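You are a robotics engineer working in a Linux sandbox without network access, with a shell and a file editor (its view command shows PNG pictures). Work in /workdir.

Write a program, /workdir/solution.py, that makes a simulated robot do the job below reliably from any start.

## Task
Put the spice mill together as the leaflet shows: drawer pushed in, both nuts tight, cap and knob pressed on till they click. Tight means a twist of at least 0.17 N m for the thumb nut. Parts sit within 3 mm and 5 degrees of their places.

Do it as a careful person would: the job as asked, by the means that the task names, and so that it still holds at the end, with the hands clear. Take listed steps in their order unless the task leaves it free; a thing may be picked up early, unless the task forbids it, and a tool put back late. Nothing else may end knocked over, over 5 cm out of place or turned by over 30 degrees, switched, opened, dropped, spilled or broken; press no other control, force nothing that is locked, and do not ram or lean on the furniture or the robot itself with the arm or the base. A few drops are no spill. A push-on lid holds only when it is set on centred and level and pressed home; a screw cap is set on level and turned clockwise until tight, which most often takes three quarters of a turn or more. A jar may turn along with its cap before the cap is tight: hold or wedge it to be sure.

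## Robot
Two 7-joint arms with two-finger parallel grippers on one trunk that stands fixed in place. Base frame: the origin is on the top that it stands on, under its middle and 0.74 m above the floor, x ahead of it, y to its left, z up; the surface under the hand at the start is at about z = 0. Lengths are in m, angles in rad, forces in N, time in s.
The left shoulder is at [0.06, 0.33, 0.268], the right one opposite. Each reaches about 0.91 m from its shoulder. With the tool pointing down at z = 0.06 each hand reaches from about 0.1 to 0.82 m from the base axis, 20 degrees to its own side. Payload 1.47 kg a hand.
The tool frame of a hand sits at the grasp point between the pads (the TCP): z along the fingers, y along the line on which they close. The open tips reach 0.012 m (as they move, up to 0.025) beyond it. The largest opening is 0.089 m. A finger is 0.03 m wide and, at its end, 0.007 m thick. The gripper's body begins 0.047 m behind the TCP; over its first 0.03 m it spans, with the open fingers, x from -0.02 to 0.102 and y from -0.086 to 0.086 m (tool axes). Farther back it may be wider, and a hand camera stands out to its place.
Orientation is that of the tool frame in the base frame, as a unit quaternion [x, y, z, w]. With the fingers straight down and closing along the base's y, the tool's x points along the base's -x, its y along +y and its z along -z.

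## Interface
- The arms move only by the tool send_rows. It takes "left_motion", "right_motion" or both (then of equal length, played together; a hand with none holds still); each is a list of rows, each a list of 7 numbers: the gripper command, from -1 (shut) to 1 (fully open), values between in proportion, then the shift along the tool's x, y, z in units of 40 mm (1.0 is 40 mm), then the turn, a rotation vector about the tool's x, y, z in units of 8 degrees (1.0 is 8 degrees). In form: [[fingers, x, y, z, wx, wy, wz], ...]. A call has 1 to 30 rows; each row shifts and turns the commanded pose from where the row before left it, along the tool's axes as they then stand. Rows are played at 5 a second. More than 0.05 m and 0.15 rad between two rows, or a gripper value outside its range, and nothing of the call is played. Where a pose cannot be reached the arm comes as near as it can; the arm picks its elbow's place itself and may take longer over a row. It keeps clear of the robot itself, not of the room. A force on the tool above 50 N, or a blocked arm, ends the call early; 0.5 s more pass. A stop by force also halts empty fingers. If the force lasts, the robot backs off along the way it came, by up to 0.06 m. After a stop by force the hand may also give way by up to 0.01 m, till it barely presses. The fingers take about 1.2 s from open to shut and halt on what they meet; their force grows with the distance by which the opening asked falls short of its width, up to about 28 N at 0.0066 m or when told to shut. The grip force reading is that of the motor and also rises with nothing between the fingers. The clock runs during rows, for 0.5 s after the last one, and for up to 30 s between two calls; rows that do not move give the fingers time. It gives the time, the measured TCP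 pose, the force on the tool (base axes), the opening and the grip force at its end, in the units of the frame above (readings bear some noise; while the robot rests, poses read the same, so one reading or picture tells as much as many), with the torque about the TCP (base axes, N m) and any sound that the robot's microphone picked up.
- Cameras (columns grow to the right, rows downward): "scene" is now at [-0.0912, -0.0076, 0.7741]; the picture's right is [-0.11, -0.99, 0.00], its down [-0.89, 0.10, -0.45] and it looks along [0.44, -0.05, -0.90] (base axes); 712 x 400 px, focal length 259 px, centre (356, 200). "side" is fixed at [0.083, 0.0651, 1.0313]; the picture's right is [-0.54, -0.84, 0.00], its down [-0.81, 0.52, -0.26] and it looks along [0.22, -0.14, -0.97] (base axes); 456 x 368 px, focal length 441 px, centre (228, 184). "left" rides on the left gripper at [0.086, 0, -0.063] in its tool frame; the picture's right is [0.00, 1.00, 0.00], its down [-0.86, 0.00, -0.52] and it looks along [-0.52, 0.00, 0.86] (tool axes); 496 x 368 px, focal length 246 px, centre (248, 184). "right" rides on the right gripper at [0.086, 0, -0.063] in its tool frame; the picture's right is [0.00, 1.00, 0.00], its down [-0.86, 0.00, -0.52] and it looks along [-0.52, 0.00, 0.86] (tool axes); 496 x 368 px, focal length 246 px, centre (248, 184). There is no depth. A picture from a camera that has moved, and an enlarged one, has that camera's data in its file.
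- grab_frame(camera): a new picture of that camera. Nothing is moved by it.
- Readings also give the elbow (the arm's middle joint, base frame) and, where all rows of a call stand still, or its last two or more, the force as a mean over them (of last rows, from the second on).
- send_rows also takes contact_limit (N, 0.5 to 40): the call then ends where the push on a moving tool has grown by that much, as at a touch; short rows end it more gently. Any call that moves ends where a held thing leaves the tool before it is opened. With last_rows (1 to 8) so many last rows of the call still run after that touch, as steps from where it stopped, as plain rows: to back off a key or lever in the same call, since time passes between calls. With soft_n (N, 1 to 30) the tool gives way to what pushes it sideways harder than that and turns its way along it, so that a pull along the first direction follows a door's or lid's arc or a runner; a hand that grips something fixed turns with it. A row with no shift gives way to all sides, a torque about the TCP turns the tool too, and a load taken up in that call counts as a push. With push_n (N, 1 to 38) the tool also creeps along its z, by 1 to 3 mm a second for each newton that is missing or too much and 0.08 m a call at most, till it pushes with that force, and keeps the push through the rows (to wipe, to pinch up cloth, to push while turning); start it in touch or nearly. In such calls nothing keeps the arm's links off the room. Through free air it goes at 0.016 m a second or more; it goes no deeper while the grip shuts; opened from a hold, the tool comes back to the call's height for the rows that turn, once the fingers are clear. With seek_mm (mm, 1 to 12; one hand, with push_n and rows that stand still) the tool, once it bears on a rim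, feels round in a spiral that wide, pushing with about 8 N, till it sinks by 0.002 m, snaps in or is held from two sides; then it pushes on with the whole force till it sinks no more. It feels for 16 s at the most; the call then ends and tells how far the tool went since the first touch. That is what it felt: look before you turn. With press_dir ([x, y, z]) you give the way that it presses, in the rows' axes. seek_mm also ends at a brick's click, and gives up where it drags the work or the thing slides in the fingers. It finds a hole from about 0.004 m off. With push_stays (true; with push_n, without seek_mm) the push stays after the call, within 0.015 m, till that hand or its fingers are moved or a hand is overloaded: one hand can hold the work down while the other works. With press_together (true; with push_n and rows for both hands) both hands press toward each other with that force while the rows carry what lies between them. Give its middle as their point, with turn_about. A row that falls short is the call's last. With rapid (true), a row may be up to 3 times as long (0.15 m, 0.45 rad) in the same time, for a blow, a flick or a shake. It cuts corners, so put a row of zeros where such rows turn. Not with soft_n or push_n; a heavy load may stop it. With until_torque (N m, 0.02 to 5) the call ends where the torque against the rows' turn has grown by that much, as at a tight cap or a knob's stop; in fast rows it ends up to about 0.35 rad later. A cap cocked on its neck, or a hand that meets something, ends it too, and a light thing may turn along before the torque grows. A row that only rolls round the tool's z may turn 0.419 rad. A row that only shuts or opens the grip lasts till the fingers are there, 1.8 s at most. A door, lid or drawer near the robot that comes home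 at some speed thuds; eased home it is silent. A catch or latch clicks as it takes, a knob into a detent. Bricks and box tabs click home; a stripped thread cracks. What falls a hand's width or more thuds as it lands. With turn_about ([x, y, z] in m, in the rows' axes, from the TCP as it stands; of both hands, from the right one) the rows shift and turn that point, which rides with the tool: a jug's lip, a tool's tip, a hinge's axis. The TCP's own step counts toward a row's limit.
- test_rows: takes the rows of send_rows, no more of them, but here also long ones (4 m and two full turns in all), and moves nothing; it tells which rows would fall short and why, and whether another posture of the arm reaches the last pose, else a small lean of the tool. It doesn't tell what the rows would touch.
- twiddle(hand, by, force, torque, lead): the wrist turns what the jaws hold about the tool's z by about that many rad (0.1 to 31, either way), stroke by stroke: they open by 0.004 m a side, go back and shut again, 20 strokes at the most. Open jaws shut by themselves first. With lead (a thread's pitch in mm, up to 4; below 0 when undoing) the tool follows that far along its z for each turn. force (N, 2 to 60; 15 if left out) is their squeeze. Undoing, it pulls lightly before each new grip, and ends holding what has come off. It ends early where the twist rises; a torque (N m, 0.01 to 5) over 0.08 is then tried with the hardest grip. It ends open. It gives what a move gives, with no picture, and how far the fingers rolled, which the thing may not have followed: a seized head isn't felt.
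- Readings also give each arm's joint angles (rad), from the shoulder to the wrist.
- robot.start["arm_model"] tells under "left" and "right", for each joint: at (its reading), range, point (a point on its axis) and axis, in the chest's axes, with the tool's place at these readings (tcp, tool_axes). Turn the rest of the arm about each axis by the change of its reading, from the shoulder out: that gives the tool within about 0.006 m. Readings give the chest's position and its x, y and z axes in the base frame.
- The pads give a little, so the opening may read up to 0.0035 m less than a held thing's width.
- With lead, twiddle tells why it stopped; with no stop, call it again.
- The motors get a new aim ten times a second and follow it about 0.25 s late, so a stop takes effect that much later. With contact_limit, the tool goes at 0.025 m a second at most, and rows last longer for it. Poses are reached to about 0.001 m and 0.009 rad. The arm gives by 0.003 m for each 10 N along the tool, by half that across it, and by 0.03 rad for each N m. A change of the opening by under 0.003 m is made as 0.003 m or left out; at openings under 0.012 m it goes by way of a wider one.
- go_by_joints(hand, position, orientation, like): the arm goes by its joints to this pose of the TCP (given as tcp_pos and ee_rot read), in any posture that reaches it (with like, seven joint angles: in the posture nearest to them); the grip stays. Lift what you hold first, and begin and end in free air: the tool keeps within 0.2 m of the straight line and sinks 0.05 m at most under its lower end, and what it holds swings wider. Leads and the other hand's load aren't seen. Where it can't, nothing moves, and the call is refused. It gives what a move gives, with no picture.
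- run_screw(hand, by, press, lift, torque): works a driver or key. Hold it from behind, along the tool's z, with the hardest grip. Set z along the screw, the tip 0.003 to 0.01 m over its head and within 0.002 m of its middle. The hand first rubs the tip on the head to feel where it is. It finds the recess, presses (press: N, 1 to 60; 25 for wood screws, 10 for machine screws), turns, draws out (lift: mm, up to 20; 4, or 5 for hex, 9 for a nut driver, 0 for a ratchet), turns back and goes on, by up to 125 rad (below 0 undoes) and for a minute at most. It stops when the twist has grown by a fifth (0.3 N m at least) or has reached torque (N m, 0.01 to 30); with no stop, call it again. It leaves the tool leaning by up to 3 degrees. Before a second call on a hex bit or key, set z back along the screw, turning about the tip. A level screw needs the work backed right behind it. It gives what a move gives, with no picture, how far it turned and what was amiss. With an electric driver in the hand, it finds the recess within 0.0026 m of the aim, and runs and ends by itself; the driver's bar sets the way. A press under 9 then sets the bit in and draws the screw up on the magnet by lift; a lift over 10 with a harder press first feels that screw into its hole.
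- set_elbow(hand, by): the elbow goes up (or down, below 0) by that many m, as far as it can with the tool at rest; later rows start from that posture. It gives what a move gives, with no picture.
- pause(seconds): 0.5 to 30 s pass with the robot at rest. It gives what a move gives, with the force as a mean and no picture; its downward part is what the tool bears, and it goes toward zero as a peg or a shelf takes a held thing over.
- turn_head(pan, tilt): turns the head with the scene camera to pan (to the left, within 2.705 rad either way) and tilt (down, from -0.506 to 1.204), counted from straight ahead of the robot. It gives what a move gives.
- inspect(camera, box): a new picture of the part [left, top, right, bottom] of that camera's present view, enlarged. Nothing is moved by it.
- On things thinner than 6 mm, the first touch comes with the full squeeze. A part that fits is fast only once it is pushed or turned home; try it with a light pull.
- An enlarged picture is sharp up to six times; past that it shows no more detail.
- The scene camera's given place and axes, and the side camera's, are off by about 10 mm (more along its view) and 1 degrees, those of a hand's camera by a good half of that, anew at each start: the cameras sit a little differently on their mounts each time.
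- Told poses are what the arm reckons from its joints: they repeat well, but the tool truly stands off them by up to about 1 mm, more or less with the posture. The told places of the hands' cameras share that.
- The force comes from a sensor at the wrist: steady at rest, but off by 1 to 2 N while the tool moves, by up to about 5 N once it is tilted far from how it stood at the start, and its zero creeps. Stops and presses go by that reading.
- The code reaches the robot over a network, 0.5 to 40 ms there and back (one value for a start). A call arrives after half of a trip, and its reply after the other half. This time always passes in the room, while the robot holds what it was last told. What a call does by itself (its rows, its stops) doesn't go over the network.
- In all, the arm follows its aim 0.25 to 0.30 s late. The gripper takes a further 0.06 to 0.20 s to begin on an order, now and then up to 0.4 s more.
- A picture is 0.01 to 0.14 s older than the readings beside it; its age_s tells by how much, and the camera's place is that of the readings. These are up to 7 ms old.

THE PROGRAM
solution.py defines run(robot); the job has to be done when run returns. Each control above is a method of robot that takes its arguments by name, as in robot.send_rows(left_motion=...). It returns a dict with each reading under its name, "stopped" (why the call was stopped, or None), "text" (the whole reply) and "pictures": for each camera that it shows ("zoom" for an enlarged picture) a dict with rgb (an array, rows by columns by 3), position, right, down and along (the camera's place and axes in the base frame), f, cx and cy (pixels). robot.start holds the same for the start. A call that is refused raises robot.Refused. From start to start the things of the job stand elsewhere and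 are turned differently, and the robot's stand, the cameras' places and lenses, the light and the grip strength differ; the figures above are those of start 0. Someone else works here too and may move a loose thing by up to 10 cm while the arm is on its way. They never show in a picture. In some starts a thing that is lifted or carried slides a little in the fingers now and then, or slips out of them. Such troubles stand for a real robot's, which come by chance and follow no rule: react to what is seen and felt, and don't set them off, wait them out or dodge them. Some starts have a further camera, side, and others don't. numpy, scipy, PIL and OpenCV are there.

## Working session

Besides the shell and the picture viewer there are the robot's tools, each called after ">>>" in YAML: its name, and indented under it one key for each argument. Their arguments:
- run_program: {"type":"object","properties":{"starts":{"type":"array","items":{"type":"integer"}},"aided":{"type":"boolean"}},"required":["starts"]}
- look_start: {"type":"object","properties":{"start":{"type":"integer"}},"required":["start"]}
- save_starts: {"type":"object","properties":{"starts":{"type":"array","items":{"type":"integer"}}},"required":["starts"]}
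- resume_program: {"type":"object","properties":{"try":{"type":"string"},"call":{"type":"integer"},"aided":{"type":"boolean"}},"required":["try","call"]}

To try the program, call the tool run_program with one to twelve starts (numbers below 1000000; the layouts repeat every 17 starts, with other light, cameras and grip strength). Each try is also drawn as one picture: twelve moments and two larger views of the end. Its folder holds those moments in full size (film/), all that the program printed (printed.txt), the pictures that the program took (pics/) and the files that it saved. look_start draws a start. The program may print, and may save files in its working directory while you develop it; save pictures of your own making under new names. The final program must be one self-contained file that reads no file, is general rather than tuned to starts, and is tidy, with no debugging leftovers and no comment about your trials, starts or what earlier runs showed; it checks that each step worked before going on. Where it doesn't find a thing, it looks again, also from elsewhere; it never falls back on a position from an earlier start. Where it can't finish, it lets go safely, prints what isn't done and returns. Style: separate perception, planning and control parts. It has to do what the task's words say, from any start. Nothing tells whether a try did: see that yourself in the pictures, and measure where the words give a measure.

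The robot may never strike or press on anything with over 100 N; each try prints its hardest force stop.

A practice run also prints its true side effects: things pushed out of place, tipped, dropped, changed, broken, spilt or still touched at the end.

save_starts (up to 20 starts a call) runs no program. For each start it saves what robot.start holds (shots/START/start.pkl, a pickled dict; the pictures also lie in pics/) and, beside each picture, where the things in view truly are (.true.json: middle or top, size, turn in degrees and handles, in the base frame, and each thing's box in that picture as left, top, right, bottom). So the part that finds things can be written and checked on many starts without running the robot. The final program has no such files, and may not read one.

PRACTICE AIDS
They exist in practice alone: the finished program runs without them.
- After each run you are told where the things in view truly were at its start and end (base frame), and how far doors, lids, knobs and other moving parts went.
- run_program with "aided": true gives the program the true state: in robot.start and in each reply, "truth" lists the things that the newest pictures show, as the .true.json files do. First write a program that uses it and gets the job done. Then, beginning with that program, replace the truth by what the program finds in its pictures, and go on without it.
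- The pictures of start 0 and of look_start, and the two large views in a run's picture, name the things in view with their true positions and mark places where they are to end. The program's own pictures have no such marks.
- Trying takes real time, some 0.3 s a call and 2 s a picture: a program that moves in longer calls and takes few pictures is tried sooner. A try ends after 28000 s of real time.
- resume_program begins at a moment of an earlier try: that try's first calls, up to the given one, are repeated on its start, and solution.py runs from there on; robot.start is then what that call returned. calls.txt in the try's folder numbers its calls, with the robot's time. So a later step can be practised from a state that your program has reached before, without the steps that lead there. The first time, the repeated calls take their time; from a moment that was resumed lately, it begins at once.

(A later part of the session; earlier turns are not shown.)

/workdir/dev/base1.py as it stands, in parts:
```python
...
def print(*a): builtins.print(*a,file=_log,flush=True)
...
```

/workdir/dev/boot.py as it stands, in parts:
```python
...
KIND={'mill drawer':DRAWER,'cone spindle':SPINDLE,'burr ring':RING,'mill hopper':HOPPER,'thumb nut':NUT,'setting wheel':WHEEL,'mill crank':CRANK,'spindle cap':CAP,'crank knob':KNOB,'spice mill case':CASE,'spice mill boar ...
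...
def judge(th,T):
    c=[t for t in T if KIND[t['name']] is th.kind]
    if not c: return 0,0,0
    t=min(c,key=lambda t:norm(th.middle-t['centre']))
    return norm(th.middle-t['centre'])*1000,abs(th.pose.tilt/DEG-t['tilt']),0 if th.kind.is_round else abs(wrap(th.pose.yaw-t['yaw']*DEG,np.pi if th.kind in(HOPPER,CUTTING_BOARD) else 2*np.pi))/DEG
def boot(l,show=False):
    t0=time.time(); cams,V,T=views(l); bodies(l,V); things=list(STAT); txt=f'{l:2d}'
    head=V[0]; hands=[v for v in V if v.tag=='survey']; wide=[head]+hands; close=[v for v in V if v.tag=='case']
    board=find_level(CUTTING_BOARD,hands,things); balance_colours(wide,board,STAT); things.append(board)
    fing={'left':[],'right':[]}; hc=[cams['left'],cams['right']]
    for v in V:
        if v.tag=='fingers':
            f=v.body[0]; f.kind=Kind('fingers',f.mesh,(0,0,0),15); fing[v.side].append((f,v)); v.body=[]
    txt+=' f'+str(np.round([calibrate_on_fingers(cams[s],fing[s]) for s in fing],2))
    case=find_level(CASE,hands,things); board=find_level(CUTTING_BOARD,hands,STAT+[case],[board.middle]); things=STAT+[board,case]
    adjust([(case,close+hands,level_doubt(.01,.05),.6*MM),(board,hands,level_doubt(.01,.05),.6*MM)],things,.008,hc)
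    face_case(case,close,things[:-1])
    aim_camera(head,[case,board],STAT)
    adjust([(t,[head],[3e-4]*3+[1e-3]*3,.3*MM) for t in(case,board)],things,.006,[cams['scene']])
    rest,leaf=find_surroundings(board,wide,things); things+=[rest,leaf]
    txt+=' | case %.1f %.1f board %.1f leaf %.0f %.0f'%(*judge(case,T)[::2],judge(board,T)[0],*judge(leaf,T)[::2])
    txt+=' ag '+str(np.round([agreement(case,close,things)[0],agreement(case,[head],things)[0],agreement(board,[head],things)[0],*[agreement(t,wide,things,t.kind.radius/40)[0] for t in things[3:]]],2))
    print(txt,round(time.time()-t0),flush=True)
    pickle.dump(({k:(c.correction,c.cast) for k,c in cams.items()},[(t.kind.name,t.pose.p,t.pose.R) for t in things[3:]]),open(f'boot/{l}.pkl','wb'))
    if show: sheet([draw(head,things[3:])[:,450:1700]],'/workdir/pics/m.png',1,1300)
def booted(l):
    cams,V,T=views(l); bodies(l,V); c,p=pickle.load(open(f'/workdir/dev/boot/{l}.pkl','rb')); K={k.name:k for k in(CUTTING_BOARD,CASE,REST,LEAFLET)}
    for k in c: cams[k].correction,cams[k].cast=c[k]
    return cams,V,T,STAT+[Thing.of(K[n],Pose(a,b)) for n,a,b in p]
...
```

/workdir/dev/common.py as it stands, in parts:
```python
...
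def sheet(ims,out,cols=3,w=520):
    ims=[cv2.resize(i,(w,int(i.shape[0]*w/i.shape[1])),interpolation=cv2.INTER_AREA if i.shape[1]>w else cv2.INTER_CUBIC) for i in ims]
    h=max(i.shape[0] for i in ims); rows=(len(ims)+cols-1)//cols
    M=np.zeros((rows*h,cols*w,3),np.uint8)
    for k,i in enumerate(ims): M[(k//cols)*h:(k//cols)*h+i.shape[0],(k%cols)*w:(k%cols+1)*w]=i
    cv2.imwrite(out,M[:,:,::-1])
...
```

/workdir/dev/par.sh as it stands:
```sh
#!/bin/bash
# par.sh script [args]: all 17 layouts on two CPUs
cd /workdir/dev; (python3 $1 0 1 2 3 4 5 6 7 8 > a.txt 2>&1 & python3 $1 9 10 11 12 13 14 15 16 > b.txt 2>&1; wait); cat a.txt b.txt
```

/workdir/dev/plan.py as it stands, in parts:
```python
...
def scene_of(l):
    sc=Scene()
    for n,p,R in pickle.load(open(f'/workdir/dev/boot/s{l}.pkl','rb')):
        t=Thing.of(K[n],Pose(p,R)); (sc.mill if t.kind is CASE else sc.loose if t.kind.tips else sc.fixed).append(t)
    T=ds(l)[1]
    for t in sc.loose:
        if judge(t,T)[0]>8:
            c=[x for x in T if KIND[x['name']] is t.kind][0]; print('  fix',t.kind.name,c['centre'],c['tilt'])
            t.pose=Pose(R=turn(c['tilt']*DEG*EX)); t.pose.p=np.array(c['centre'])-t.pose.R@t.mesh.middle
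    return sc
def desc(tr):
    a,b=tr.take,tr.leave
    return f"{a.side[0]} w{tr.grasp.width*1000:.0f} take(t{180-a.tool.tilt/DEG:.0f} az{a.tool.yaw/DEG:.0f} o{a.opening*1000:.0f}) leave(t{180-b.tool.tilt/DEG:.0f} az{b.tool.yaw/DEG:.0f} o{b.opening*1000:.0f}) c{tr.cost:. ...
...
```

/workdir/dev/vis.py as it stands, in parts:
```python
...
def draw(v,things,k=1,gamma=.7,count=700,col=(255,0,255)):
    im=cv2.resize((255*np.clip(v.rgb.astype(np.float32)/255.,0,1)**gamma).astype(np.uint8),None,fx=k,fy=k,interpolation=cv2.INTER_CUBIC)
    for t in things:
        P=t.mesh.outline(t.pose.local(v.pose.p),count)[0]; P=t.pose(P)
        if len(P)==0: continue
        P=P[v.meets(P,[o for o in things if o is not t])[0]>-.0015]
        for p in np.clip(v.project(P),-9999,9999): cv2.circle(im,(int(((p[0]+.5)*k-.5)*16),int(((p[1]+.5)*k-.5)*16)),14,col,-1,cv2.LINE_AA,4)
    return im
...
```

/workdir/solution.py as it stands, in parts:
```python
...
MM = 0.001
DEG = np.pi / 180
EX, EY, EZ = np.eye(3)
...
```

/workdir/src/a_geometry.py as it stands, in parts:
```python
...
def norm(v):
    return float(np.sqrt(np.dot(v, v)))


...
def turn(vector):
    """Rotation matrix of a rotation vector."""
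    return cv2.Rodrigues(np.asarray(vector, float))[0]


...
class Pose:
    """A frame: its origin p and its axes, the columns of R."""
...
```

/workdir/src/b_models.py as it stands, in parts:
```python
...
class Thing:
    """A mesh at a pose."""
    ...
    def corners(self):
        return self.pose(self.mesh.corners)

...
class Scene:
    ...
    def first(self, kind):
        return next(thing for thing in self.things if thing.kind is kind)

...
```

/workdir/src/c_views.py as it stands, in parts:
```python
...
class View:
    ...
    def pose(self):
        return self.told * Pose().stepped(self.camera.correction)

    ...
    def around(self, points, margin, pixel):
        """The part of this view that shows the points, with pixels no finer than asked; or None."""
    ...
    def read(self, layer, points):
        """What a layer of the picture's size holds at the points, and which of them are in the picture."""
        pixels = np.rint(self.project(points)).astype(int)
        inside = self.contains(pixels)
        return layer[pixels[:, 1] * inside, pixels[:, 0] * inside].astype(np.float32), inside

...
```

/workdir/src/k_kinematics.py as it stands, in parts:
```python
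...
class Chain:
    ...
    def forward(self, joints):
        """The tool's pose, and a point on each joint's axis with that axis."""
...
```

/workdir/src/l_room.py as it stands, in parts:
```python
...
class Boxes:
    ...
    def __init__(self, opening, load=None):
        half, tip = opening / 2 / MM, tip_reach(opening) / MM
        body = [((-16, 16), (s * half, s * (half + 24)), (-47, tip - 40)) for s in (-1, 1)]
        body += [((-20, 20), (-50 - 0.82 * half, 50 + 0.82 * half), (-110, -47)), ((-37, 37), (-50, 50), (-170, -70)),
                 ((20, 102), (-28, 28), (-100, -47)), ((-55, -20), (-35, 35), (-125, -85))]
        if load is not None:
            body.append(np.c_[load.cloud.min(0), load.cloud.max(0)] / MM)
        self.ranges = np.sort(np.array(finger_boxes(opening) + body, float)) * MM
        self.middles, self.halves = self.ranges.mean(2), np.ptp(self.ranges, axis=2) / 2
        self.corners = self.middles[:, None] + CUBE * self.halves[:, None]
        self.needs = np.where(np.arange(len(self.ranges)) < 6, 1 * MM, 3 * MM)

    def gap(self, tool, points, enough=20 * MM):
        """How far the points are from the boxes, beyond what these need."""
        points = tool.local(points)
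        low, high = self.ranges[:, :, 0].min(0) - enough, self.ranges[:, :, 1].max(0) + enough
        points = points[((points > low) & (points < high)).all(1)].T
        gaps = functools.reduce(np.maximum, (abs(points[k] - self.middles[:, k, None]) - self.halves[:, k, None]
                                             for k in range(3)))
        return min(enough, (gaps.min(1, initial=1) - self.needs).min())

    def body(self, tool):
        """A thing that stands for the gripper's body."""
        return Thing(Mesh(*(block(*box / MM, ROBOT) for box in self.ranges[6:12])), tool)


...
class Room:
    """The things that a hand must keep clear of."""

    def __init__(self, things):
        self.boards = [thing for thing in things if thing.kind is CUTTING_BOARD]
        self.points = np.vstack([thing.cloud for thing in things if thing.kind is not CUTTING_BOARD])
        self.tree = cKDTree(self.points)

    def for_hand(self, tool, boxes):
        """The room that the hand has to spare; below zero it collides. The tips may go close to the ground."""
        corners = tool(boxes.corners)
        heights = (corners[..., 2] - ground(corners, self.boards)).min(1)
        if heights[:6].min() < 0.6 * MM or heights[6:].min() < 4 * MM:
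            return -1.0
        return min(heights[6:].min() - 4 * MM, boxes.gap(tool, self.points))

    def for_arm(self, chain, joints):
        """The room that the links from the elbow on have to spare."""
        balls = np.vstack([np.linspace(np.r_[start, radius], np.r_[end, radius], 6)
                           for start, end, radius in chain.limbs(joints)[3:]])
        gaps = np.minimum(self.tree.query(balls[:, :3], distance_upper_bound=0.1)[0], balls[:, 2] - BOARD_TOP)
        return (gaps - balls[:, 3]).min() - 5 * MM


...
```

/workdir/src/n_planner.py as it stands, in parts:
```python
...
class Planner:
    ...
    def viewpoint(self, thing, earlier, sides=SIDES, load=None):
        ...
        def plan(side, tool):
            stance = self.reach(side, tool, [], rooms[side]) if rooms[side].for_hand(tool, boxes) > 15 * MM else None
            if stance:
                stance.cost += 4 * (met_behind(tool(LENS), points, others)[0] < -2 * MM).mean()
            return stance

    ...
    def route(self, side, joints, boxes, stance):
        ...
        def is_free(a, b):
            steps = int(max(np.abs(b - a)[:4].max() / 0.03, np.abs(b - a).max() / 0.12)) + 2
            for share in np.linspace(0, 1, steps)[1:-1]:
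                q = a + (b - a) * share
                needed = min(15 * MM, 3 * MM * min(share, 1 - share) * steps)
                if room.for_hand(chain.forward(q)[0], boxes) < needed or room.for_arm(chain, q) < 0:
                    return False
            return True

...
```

```bash
cd /workdir/dev; python3 - <<'E'
import re
p='/workdir/src/l_room.py'; s=open(p).read()
old=s[s.index("    def gap(self, tool"):s.index("    def body(self, tool)")]
new='''    def gaps(self, tool, points, enough):
        """Which of the points may be nearer to the boxes than enough, and how far they are beyond what is needed."""
        points = (tool.R.T @ points.T - (tool.p @ tool.R)[:, None]).astype(np.float32)
        near = np.flatnonzero(np.logical_and.reduce(abs(points - self.middle) < self.half + enough))
        gaps = abs(points.take(near, 1)[:, None] - self.middles) - self.halves
        return near, (np.maximum(np.maximum(gaps[0], gaps[1]), gaps[2]) - self.needs).min(0)

    def gap(self, tool, points, enough=8 * MM):
        return float(self.gaps(tool, points, enough)[1].min(initial=enough))

'''
s=s.replace(old,new)
old=s[s.index("        self.middles, self.halves = self.ranges.mean"):s.index("    def gaps(")]
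new='''        middles, halves = self.ranges.mean(2), np.ptp(self.ranges, axis=2) / 2
        self.corners = middles[:, None] + CUBE * halves[:, None]
        self.middles, self.halves = (a.T[..., None].astype(np.float32) for a in (middles, halves))
        self.needs = np.where(np.arange(len(middles)) < 6, 1 * MM, 3 * MM).astype(np.float32)[:, None]
        low, high = self.corners.min((0, 1))[:, None], self.corners.max((0, 1))[:, None]
        self.middle, self.half = ((low + high) / 2).astype(np.float32), ((high - low) / 2 + 3 * MM).astype(np.float32)

'''
s=s.replace(old,new)
s=s.replace('''        self.tree = cKDTree(self.points)

    def for_hand(self, tool, boxes):''','''        self.tree = cKDTree(self.points)
        cells = np.floor(self.points / self.CELL).astype(int)
        _, firsts, self.cell_of = np.unique(cells @ [1, 1000, 1000000], return_index=True, return_inverse=True)
        self.cells = (cells[firsts] + 0.5) * self.CELL

    def for_hand(self, tool, boxes, enough=8 * MM):''')
s=s.replace('''    """The things that a hand must keep clear of."""
''','''    """The things that a hand must keep clear of, as points sorted into cells."""
    CELL = 16 * MM
''')
s=s.replace('''        return min(heights[6:].min() - 4 * MM, boxes.gap(tool, self.points))''','''        near, gaps = boxes.gaps(tool, self.cells, enough + 0.87 * self.CELL)
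        close = np.zeros(len(self.cells), bool)
        close[near[gaps < enough + 0.87 * self.CELL]] = True
        return min(heights[6:].min() - 4 * MM, boxes.gap(tool, self.points.compress(close[self.cell_of], 0), enough))''')
open(p,'w').write(s)
p='/workdir/src/n_planner.py'; s=open(p).read()
s=s.replace("rooms[side].for_hand(tool, boxes) > 15 * MM","rooms[side].for_hand(tool, boxes, 20 * MM) > 15 * MM").replace("room.for_hand(chain.forward(q)[0], boxes) < needed","room.for_hand(chain.forward(q)[0], boxes, 20 * MM) < needed")
open(p,'w').write(s)
E
python3 -m cProfile -o p.prof plan.py 0; python3 -c "
import pstats; pstats.Stats('p.prof').sort_stats('cumtime').print_stats(22)" | cut -c1-130 | tail -22
```

```text
== layout 0 case [ 0.379 -0.03 ] -90
   mount drawer l w80 take(t15 az-27 o89) leave(t15 az180 o89) c2.9 1.3s
   clear thumb nut l w23 take(t1 az-178 o39) leave(t0 az-60 o39) c1.1 3.7s
   mpush ok 0.0s
   mount spindle l w10 take(t0 az-54 o26) leave(t0 az-45 o22) c0.2 0.3s
   mount burr ring l w55 take(t29 az-13 o71) leave(t30 az-120 o63) c2.9 8.6s
   mount hopper r w23 take(t0 az114 o31) leave(t0 az-0 o35) c1.0 4.0s
   mount thumb nut l w23 take(t0 az-85 o39) leave(t0 az-135 o35) c0.8 3.6s
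   mount thumb nut l w23 take(t0 az-75 o39) leave(t0 az-120 o35) c0.8 4.1s
   mount setting wheel r w33 take(t15 az157 o41) leave(t15 az45 o45) c1.8 0.8s
   mount crank r w22 take(t0 az-21 o38) leave(t0 az90 o34) c1.9 0.5s
   mount cap r w20 take(t0 az4 o36) leave(t90 az-22 o32) c4.3 1.1s
   mount knob l w30 take(t0 az-78 o46) leave(t0 az-60 o42) c0.5 0.5s
   mpinch ok 0.6s
   total 30
        1    0.001    0.001   29.796   29.796 plan.py:16(run)
       13    0.001    0.000   29.051    2.235 plan.py:18(timed)
       11    0.157    0.014   27.996    2.545 n_planner.py:110(transfer)
   483/18    0.063    0.000   26.456    1.470 n_planner.py:19(cheapest)
    21253    0.108    0.000   25.178    0.001 n_planner.py:118(plan)
       10    0.004    0.000   24.712    2.471 n_planner.py:167(mounting)
    13782    0.125    0.000   21.285    0.002 n_planner.py:89(stance)
     2239    0.071    0.000   13.964    0.006 n_planner.py:76(reach)
      502    0.029    0.000   10.480    0.021 n_planner.py:136(seating)
      498    0.005    0.000   10.455    0.021 n_planner.py:169(<lambda>)
     7955    0.015    0.000   10.131    0.001 n_planner.py:146(plan)
     9400    1.545    0.000    9.413    0.001 k_kinematics.py:41(follow)
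    30541    1.689    0.000    7.901    0.000 l_room.py:54(for_hand)
     2241    0.073    0.000    6.638    0.003 k_kinematics.py:59(solve)
    69358    3.196    0.000    4.726    0.000 l_room.py:22(gaps)
    59123    3.107    0.000    4.125    0.000 k_kinematics.py:20(forward)
       10    0.000    0.000    3.703    0.370 plan.py:23(clear)
     6898    1.415    0.000    3.702    0.001 l_room.py:65(for_arm)
        1    0.001    0.001    3.694    3.694 n_planner.py:217(shifting)
       13    0.007    0.001    2.931    0.225 n_planner.py:220(<lambda>)
```

```bash
cd /workdir/dev; timeout 570 ./par.sh plan.py 2>&1 | grep -v "mount .* c[012]\.[0-9] [0-9]\.[0-9]s" | cut -c1-120
```

```text
== layout 0 case [ 0.379 -0.03 ] -90
   clear thumb nut l w23 take(t1 az-178 o39) leave(t0 az-60 o39) c1.1 2.9s
   mount cap r w20 take(t0 az4 o36) leave(t90 az-22 o32) c4.3 0.8s
   total 22
== layout 1 case [0.38 0.02] -90
   mount drawer None 2.0s
   upright drawer 0 None 2.0s
   lying drawer None 2.4s
   mount spindle None 0.7s
   upright spindle 98 None 0.6s
   lying spindle None 0.6s
   total 28
== layout 2 case [ 0.332 -0.042] -91
   mount drawer r w80 take(t26 az68 o89) leave(t15 az-1 o89) c4.7 2.4s
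   clear thumb nut l w23 take(t2 az-163 o39) leave(t0 az-60 o39) c0.9 3.8s
   clear thumb nut r w23 take(t1 az3 o39) leave(t0 az60 o39) c1.1 2.7s
   total 25
== layout 3 case [0.38  0.019] -90
   mount drawer None 3.6s
   upright drawer 11 r w80 take(t37 az-20 o89) leave(t25 az-30 o89) c3.1 4.4s
   mount drawer None 2.5s
   upright drawer 5 r w80 take(t10 az-30 o89) leave(t15 az-30 o89) c1.3 20.6s
   mount drawer r w80 take(t15 az-30 o89) leave(t15 az0 o89) c4.2 1.1s
   clear thumb nut r w23 take(t1 az173 o39) leave(t0 az60 o31) c1.0 4.0s
   clear cap l w20 take(t0 az-133 o36) leave(t0 az-60 o36) c0.8 0.5s
   mount burr ring l w55 take(t34 az-87 o71) leave(t30 az-120 o63) c3.2 3.9s
   mount knob r w30 take(t37 az-170 o46) leave(t45 az30 o42) c3.7 0.9s
   total 52
== layout 4 case [0.376 0.012] -89
   mount drawer r w80 take(t23 az115 o89) leave(t15 az1 o89) c3.4 1.7s
   clear thumb nut r w23 take(t0 az72 o39) leave(t0 az90 o39) c0.8 8.1s
   mount cap None 3.7s
   upright cap 115 None 3.7s
   lying cap l w20 take(t25 az5 o36) leave(t0 az-90 o36) c1.1 3.1s
   mount cap l w20 take(t0 az-90 o36) leave(t90 az-20 o32) c4.2 1.3s
   total 40
== layout 5 case [0.41  0.047] -107
   mount drawer None 4.2s
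   upright drawer 9 l w80 take(t9 az-38 o89) leave(t0 az-60 o89) c1.9 6.9s
   clear hopper r w23 take(t0 az114 o31) leave(t0 az0 o39) c1.8 20.3s
   clear knob r w30 take(t0 az57 o46) leave(t0 az90 o46) c1.0 1.3s
   mount spindle l w10 take(t2 az61 o26) leave(t75 az103 o22) c3.0 3.1s
   total 53
  fix hopper [0.272, 0.266, 0.038] 0
  fix drawer [0.208, -0.255, 0.033] 0
  fix spindle [0.437, 0.229, 0.067] 0
  fix setting wheel [0.409, -0.084, 0.016] 0
  fix thumb nut [0.357, -0.106, 0.023] 0
  fix thumb nut [0.357, -0.106, 0.023] 0
  fix cap [0.216, -0.143, 0.02] 0
  fix knob [0.274, 0.068, 0.032] 0
== layout 6 case [0.385 0.053] -91
   mount drawer None 3.4s
   upright drawer 0 l w80 take(t15 az-90 o89) leave(t15 az-90 o89) c2.1 6.8s
   mount drawer None 3.1s
   upright drawer 0 l w80 take(t15 az-90 o89) leave(t15 az-90 o89) c2.1 6.4s
   mount drawer None 3.1s
   upright drawer 0 l w80 take(t15 az-90 o89) leave(t15 az-90 o89) c2.1 5.3s
   mount drawer None 2.9s
   upright drawer 0 l w80 take(t15 az-90 o89) leave(t15 az-90 o89) c2.1 5.6s
   mpush None 0.0s
   mount thumb nut None 3.4s
   upright thumb nut 0 None 3.0s
   lying thumb nut None 3.0s
   total 56
== layout 7 case [0.373 0.048] 14
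   clear setting wheel r w33 take(t15 az-177 o49) leave(t5 az0 o49) c1.7 0.3s
   mount thumb nut None 1.4s
   upright thumb nut 179 None 1.6s
   lying thumb nut None 1.7s
   total 28
  fix crank [0.43, -0.299, 0.025] 0
== layout 8 case [0.381 0.013] -91
   mount drawer None 3.1s
   upright drawer 0 l w80 take(t0 az-116 o89) leave(t0 az-60 o89) c1.6 15.7s
   clear thumb nut l w23 take(t0 az-152 o39) leave(t0 az-60 o39) c0.9 4.5s
   clear thumb nut r w23 take(t15 az2 o39) leave(t15 az30 o39) c1.6 3.1s
   mount knob l w30 take(t33 az-1 o46) leave(t45 az-91 o42) c3.8 1.2s
   total 50
== layout 9 case [0.38  0.013] 102
   turn ok 2.8s
   case now [0.38  0.013] -90 right
   clear knob r w30 take(t0 az59 o46) leave(t0 az90 o46) c1.0 1.2s
   mount spindle l w10 take(t28 az43 o18) leave(t75 az90 o22) c3.0 1.8s
   total 24
== layout 10 case [0.365 0.064] 88
   turn ok 2.1s
   case now [0.365 0.064] -90 right
   mount drawer None 3.4s
   upright drawer 1 l w80 take(t16 az-64 o89) leave(t15 az-60 o89) c2.1 11.4s
   mount drawer r w80 take(t15 az-60 o89) leave(t15 az180 o89) c3.6 2.2s
   clear knob r w30 take(t0 az63 o46) leave(t0 az90 o46) c1.0 0.6s
   total 31
== layout 11 case [0.395 0.071] -89
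   mount drawer None 4.4s
   upright drawer 8 l w80 take(t8 az-32 o89) leave(t0 az-90 o89) c1.8 11.4s
   mount drawer r w80 take(t15 az90 o89) leave(t15 az-179 o89) c3.4 1.5s
   clear cap r w20 take(t4 az-180 o36) leave(t0 az60 o36) c1.1 0.7s
   clear knob r w30 take(t0 az59 o46) leave(t0 az60 o46) c1.0 0.8s
   mount thumb nut None 1.9s
   upright thumb nut 179 None 1.9s
   lying thumb nut None 1.8s
   mount setting wheel None 1.0s
   upright setting wheel 1 None 0.9s
   lying setting wheel None 1.0s
   total 46
  fix knob [0.333, 0.171, 0.032] 0
== layout 12 case [0.372 0.044] -89
   mount drawer l w80 take(t13 az-145 o89) leave(t15 az1 o89) c3.2 1.5s
   clear thumb nut l w23 take(t15 az8 o39) leave(t15 az-120 o39) c1.5 2.3s
   clear cap l w20 take(t0 az-64 o36) leave(t0 az-30 o28) c0.7 0.4s
   mount setting wheel None 0.8s
   upright setting wheel 3 None 0.7s
   lying setting wheel None 0.7s
   total 20
== layout 13 case [0.374 0.038] -88
   clear thumb nut r w23 take(t0 az63 o39) leave(t0 az90 o31) c0.8 7.4s
   mount spindle r w10 take(t18 az178 o26) leave(t30 az47 o22) c0.9 35.5s
   mount setting wheel None 0.7s
   upright setting wheel 3 None 0.7s
   lying setting wheel None 0.7s
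   total 62
== layout 14 case [0.38 0.02] -90
   mount drawer r w80 take(t15 az120 o89) leave(t15 az0 o89) c3.6 1.9s
   clear cap l w20 take(t0 az-174 o36) leave(t0 az-60 o36) c2.2 0.6s
   mount setting wheel None 0.7s
   upright setting wheel 2 None 0.7s
   lying setting wheel None 0.7s
   total 20
  fix burr ring [0.364, 0.261, 0.02] 29
== layout 15 case [ 0.313 -0.075] -11
   mount drawer None 2.9s
   upright drawer 0 l w80 take(t15 az0 o89) leave(t15 az0 o89) c2.3 3.9s
   mount drawer l w80 take(t15 az-0 o89) leave(t15 az79 o89) c3.3 1.6s
   clear thumb nut l w23 take(t1 az-78 o39) leave(t0 az-60 o39) c1.1 5.8s
   mount cap r w20 take(t44 az92 o36) leave(t45 az79 o32) c3.7 1.7s
   total 29
== layout 16 case [0.38  0.008] -88
   mount drawer None 3.4s
   upright drawer 0 l w80 take(t0 az-19 o89) leave(t0 az-60 o89) c1.8 10.6s
   clear thumb nut r w23 take(t0 az167 o39) leave(t0 az60 o39) c1.0 4.7s
   clear cap l w20 take(t0 az-69 o36) leave(t0 az-90 o36) c0.7 0.8s
   mount setting wheel None 0.7s
   upright setting wheel 3 None 0.7s
   lying setting wheel None 0.7s
   total 38
```

```bash
cd /workdir/dev; python3 - <<'E'
p='plan.py'; s=open(p).read()
old=s[s.index("    for t in sc.loose:\n        if judge"):s.index("    return sc")]
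new='''    if l in(6,8):
        sc.loose=[t for t in sc.loose if t.kind is KNOB and l==8]
        for c in T:
            k=KIND[c['name']]
            if k.tips and not(k is KNOB and l==8): t=Thing.of(k,Pose(R=turn(c['yaw']*DEG*EZ)@turn(c['tilt']*DEG*EX*0))); t.pose.p=np.array(c['centre'])-t.pose.R@t.mesh.middle; sc.loose.append(t)
    for t in sc.loose:
        c=min([x for x in T if KIND[x['name']] is t.kind],key=lambda x:norm(t.middle-x['centre']))
        if judge(t,T)[0]>8 or c['tilt']<1:
            t.pose=Pose(R=turn(c['yaw']*DEG*EZ)@turn(c['tilt']*DEG*EX)); t.pose.p=np.array(c['centre'])-t.pose.R@t.mesh.middle
'''
s=s.replace(old,new)
s=s.replace("def desc(","""def top(sc,extra=(),k=520):
    im=np.full((int(.66*k),int(1.1*k),3),255,np.uint8); px=lambda P:np.c_[(.55-P[:,1])*k,(.62-P[:,0])*k].astype(np.int32)
    for t in sc.things:
        col=(225,215,190) if t.kind is CUTTING_BOARD else (170,170,170) if t in sc.fixed else (60,110,60) if t in sc.mill else {DRAWER:(150,100,40),NUT:(200,160,0),CAP:(220,0,0),KNOB:(220,120,60),WHEEL:(255,220,0),HOPPER:(0,130,130)}.get(t.kind,(50,50,160))
        P=px(t.pose(t.mesh.points))
        for f in t.mesh.faces: cv2.fillConvexPoly(im,P[f],col)
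    for tool,boxes in extra:
        for c in tool(boxes.corners): cv2.polylines(im,[cv2.convexHull(px(c))],True,(255,0,255),1)
    return im
def desc(""")
open(p,'w').write(s)
E
python3 - <<'E'
import sys; sys.path.insert(0,'/workdir/dev')
from plan import *
ims=[]
for l in range(17):
    im=top(scene_of(l)); cv2.putText(im,str(l),(10,30),0,1,(0,0,0),2); ims.append(im[:,50:-50])
sheet(ims,'/workdir/pics/m.png',4,472)
E
```

```text
(no output)
```

View /workdir/pics/m.png

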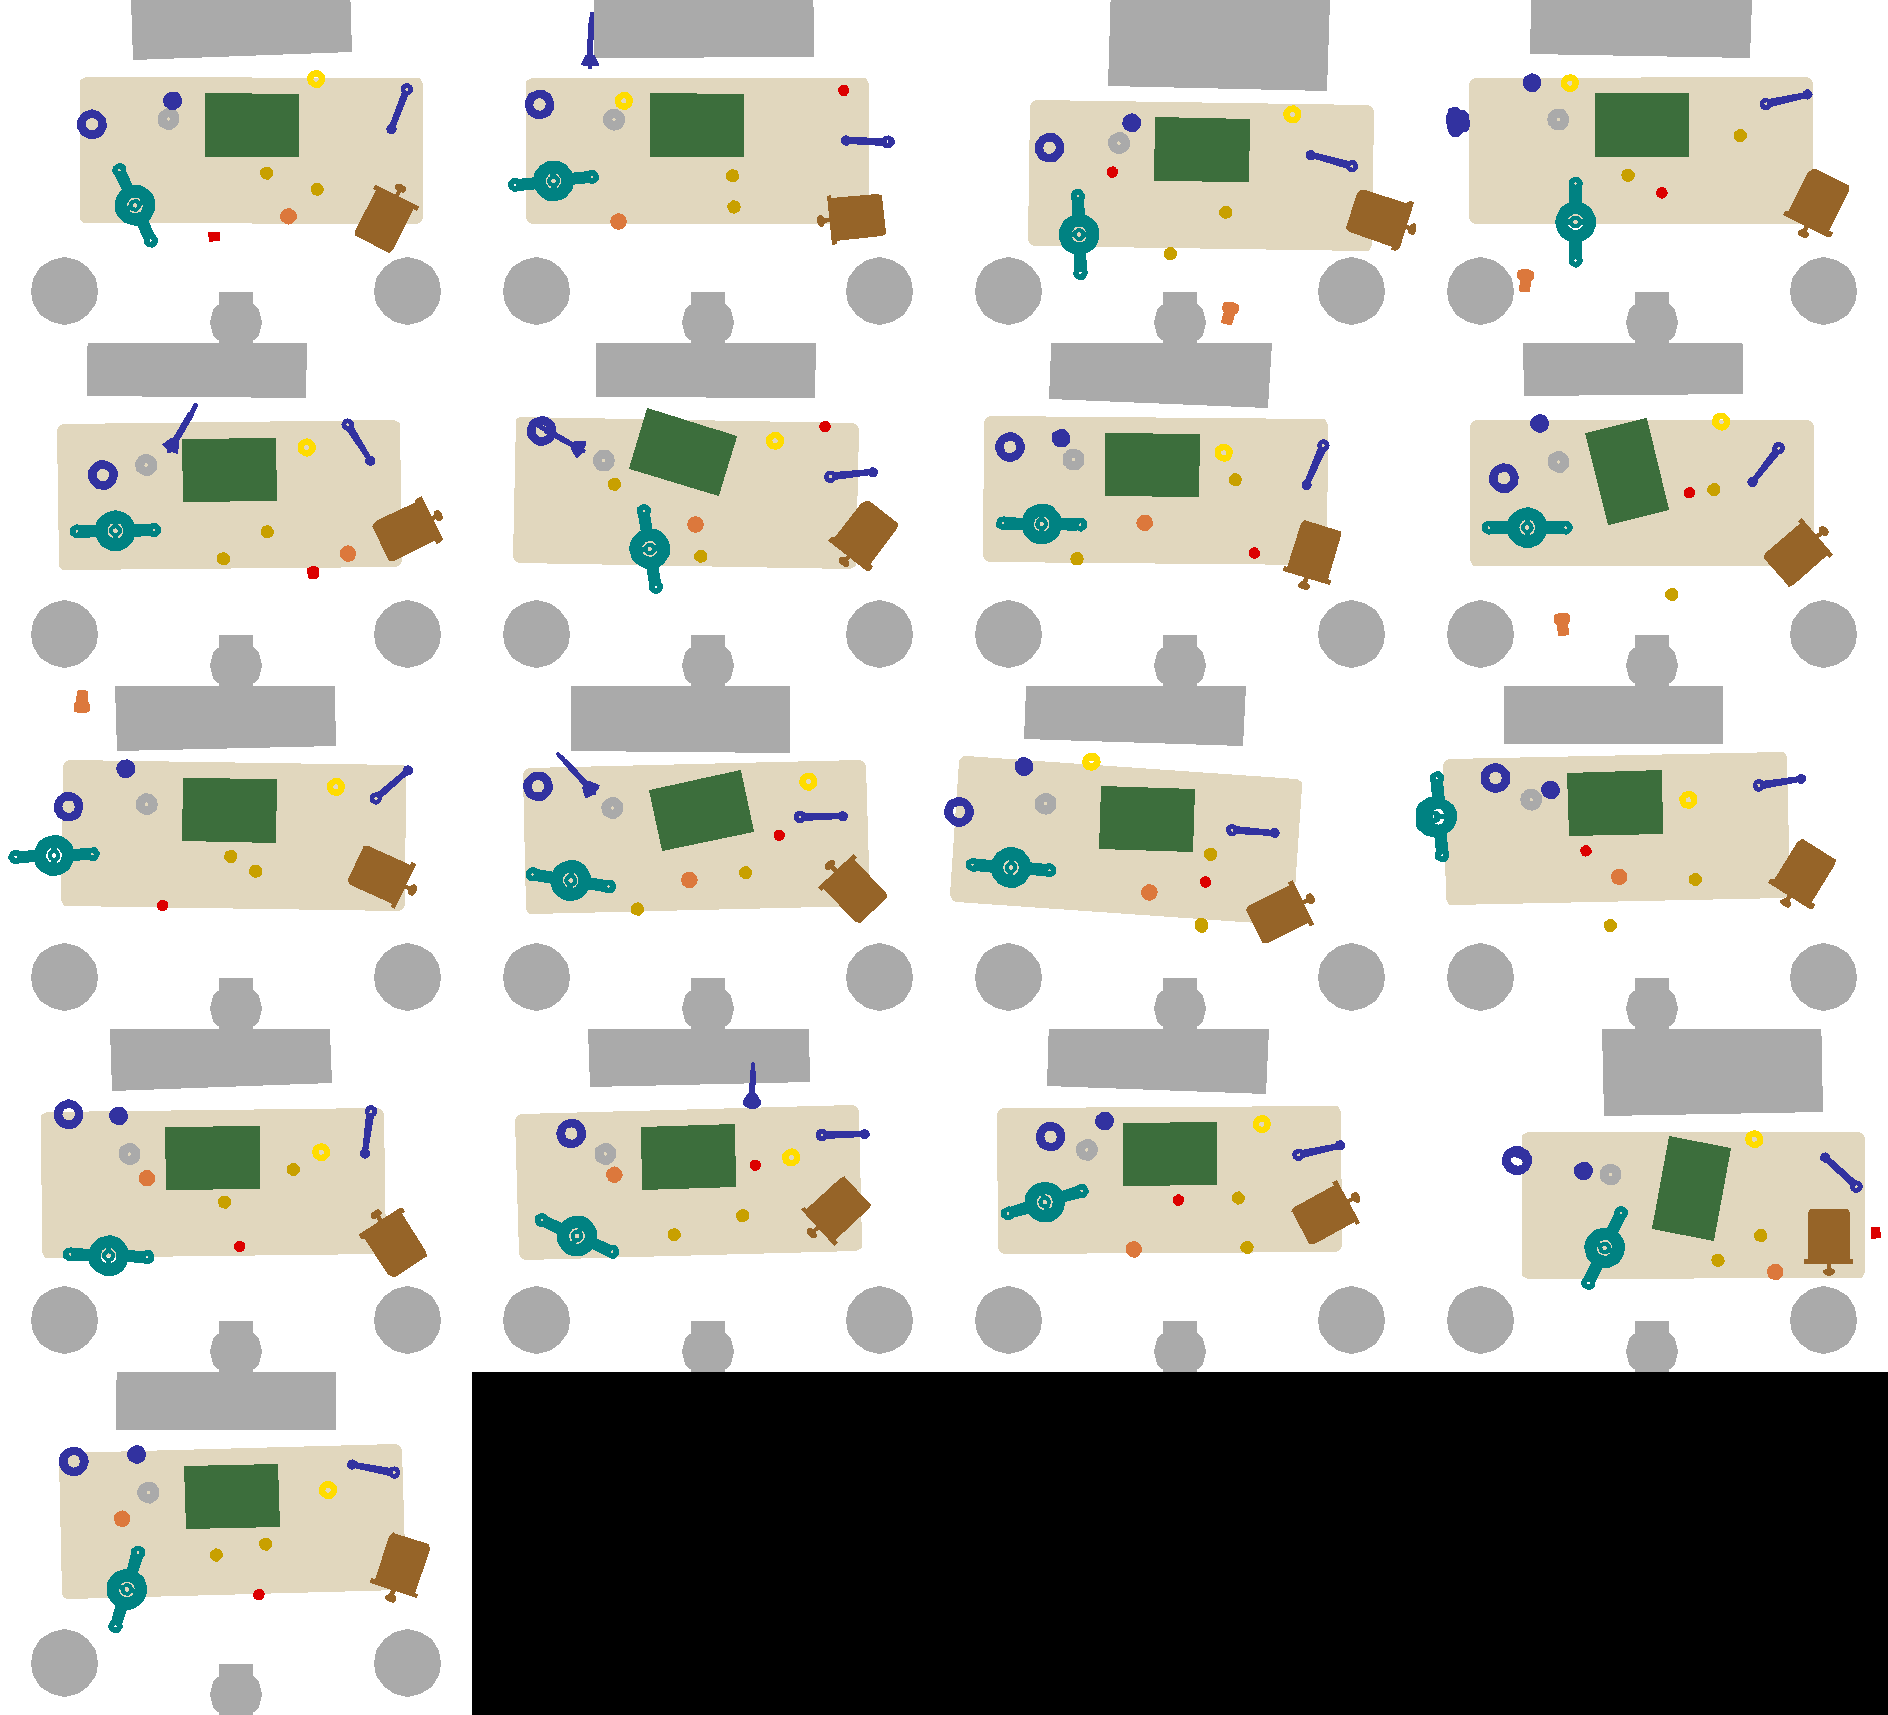

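```bash
cd /workdir/dev; python3 - <<'E'
from plan import *
ims=[]
for l in (1,13,5):
    cams,V,T,things=booted(l); sc=scene_of(l); sp=sc.first(SPINDLE); print(l,sp.pose.p,sp.pose.R[:,2],sc.first(LEAFLET).pose.p,sc.first(LEAFLET).pose.yaw/DEG,[ (t['centre'],t['size'],t['tilt']) for t in T if 'cone' in t['name'] or 'leaf' in t['name']])
    for v in [V[0]]+[v for v in V if v.tag=='survey' and v.side==('left' if l!=13 else 'right')]:
        c=v.around(sp.corners,.07,.0003)
        ims.append(draw(c,[sp,sc.first(LEAFLET)],3,count=200))
sheet(ims,'/workdir/pics/m.png',2,600)
E
```

```text
1 [0.488 0.227 0.016] [ 0.99  -0.033 -0.134] [ 0.511  0.007 -0.   ] -89.7271470527592 [([0.543, 0.227, 0.011], [0.034, 0.034, 0.109], 98), ([0.607, 0.007, 0.133], [0.42, 0.193, 0.265], 0)]
13 [ 0.473 -0.085  0.006] [ 0.737 -0.02   0.675] [0.514 0.015 0.   ] -88.90731176324455 [([0.516, -0.086, 0.044], [0.034, 0.034, 0.109], 49), ([0.611, 0.017, 0.133], [0.42, 0.193, 0.265], 0)]
5 [0.412 0.237 0.026] [0.47  0.855 0.22 ] [0.515 0.004 0.   ] -90.2717446347473 [([0.437, 0.283, 0.039], [0.034, 0.034, 0.109], 77), ([0.61, 0.002, 0.133], [0.42, 0.193, 0.265], 0)]
```

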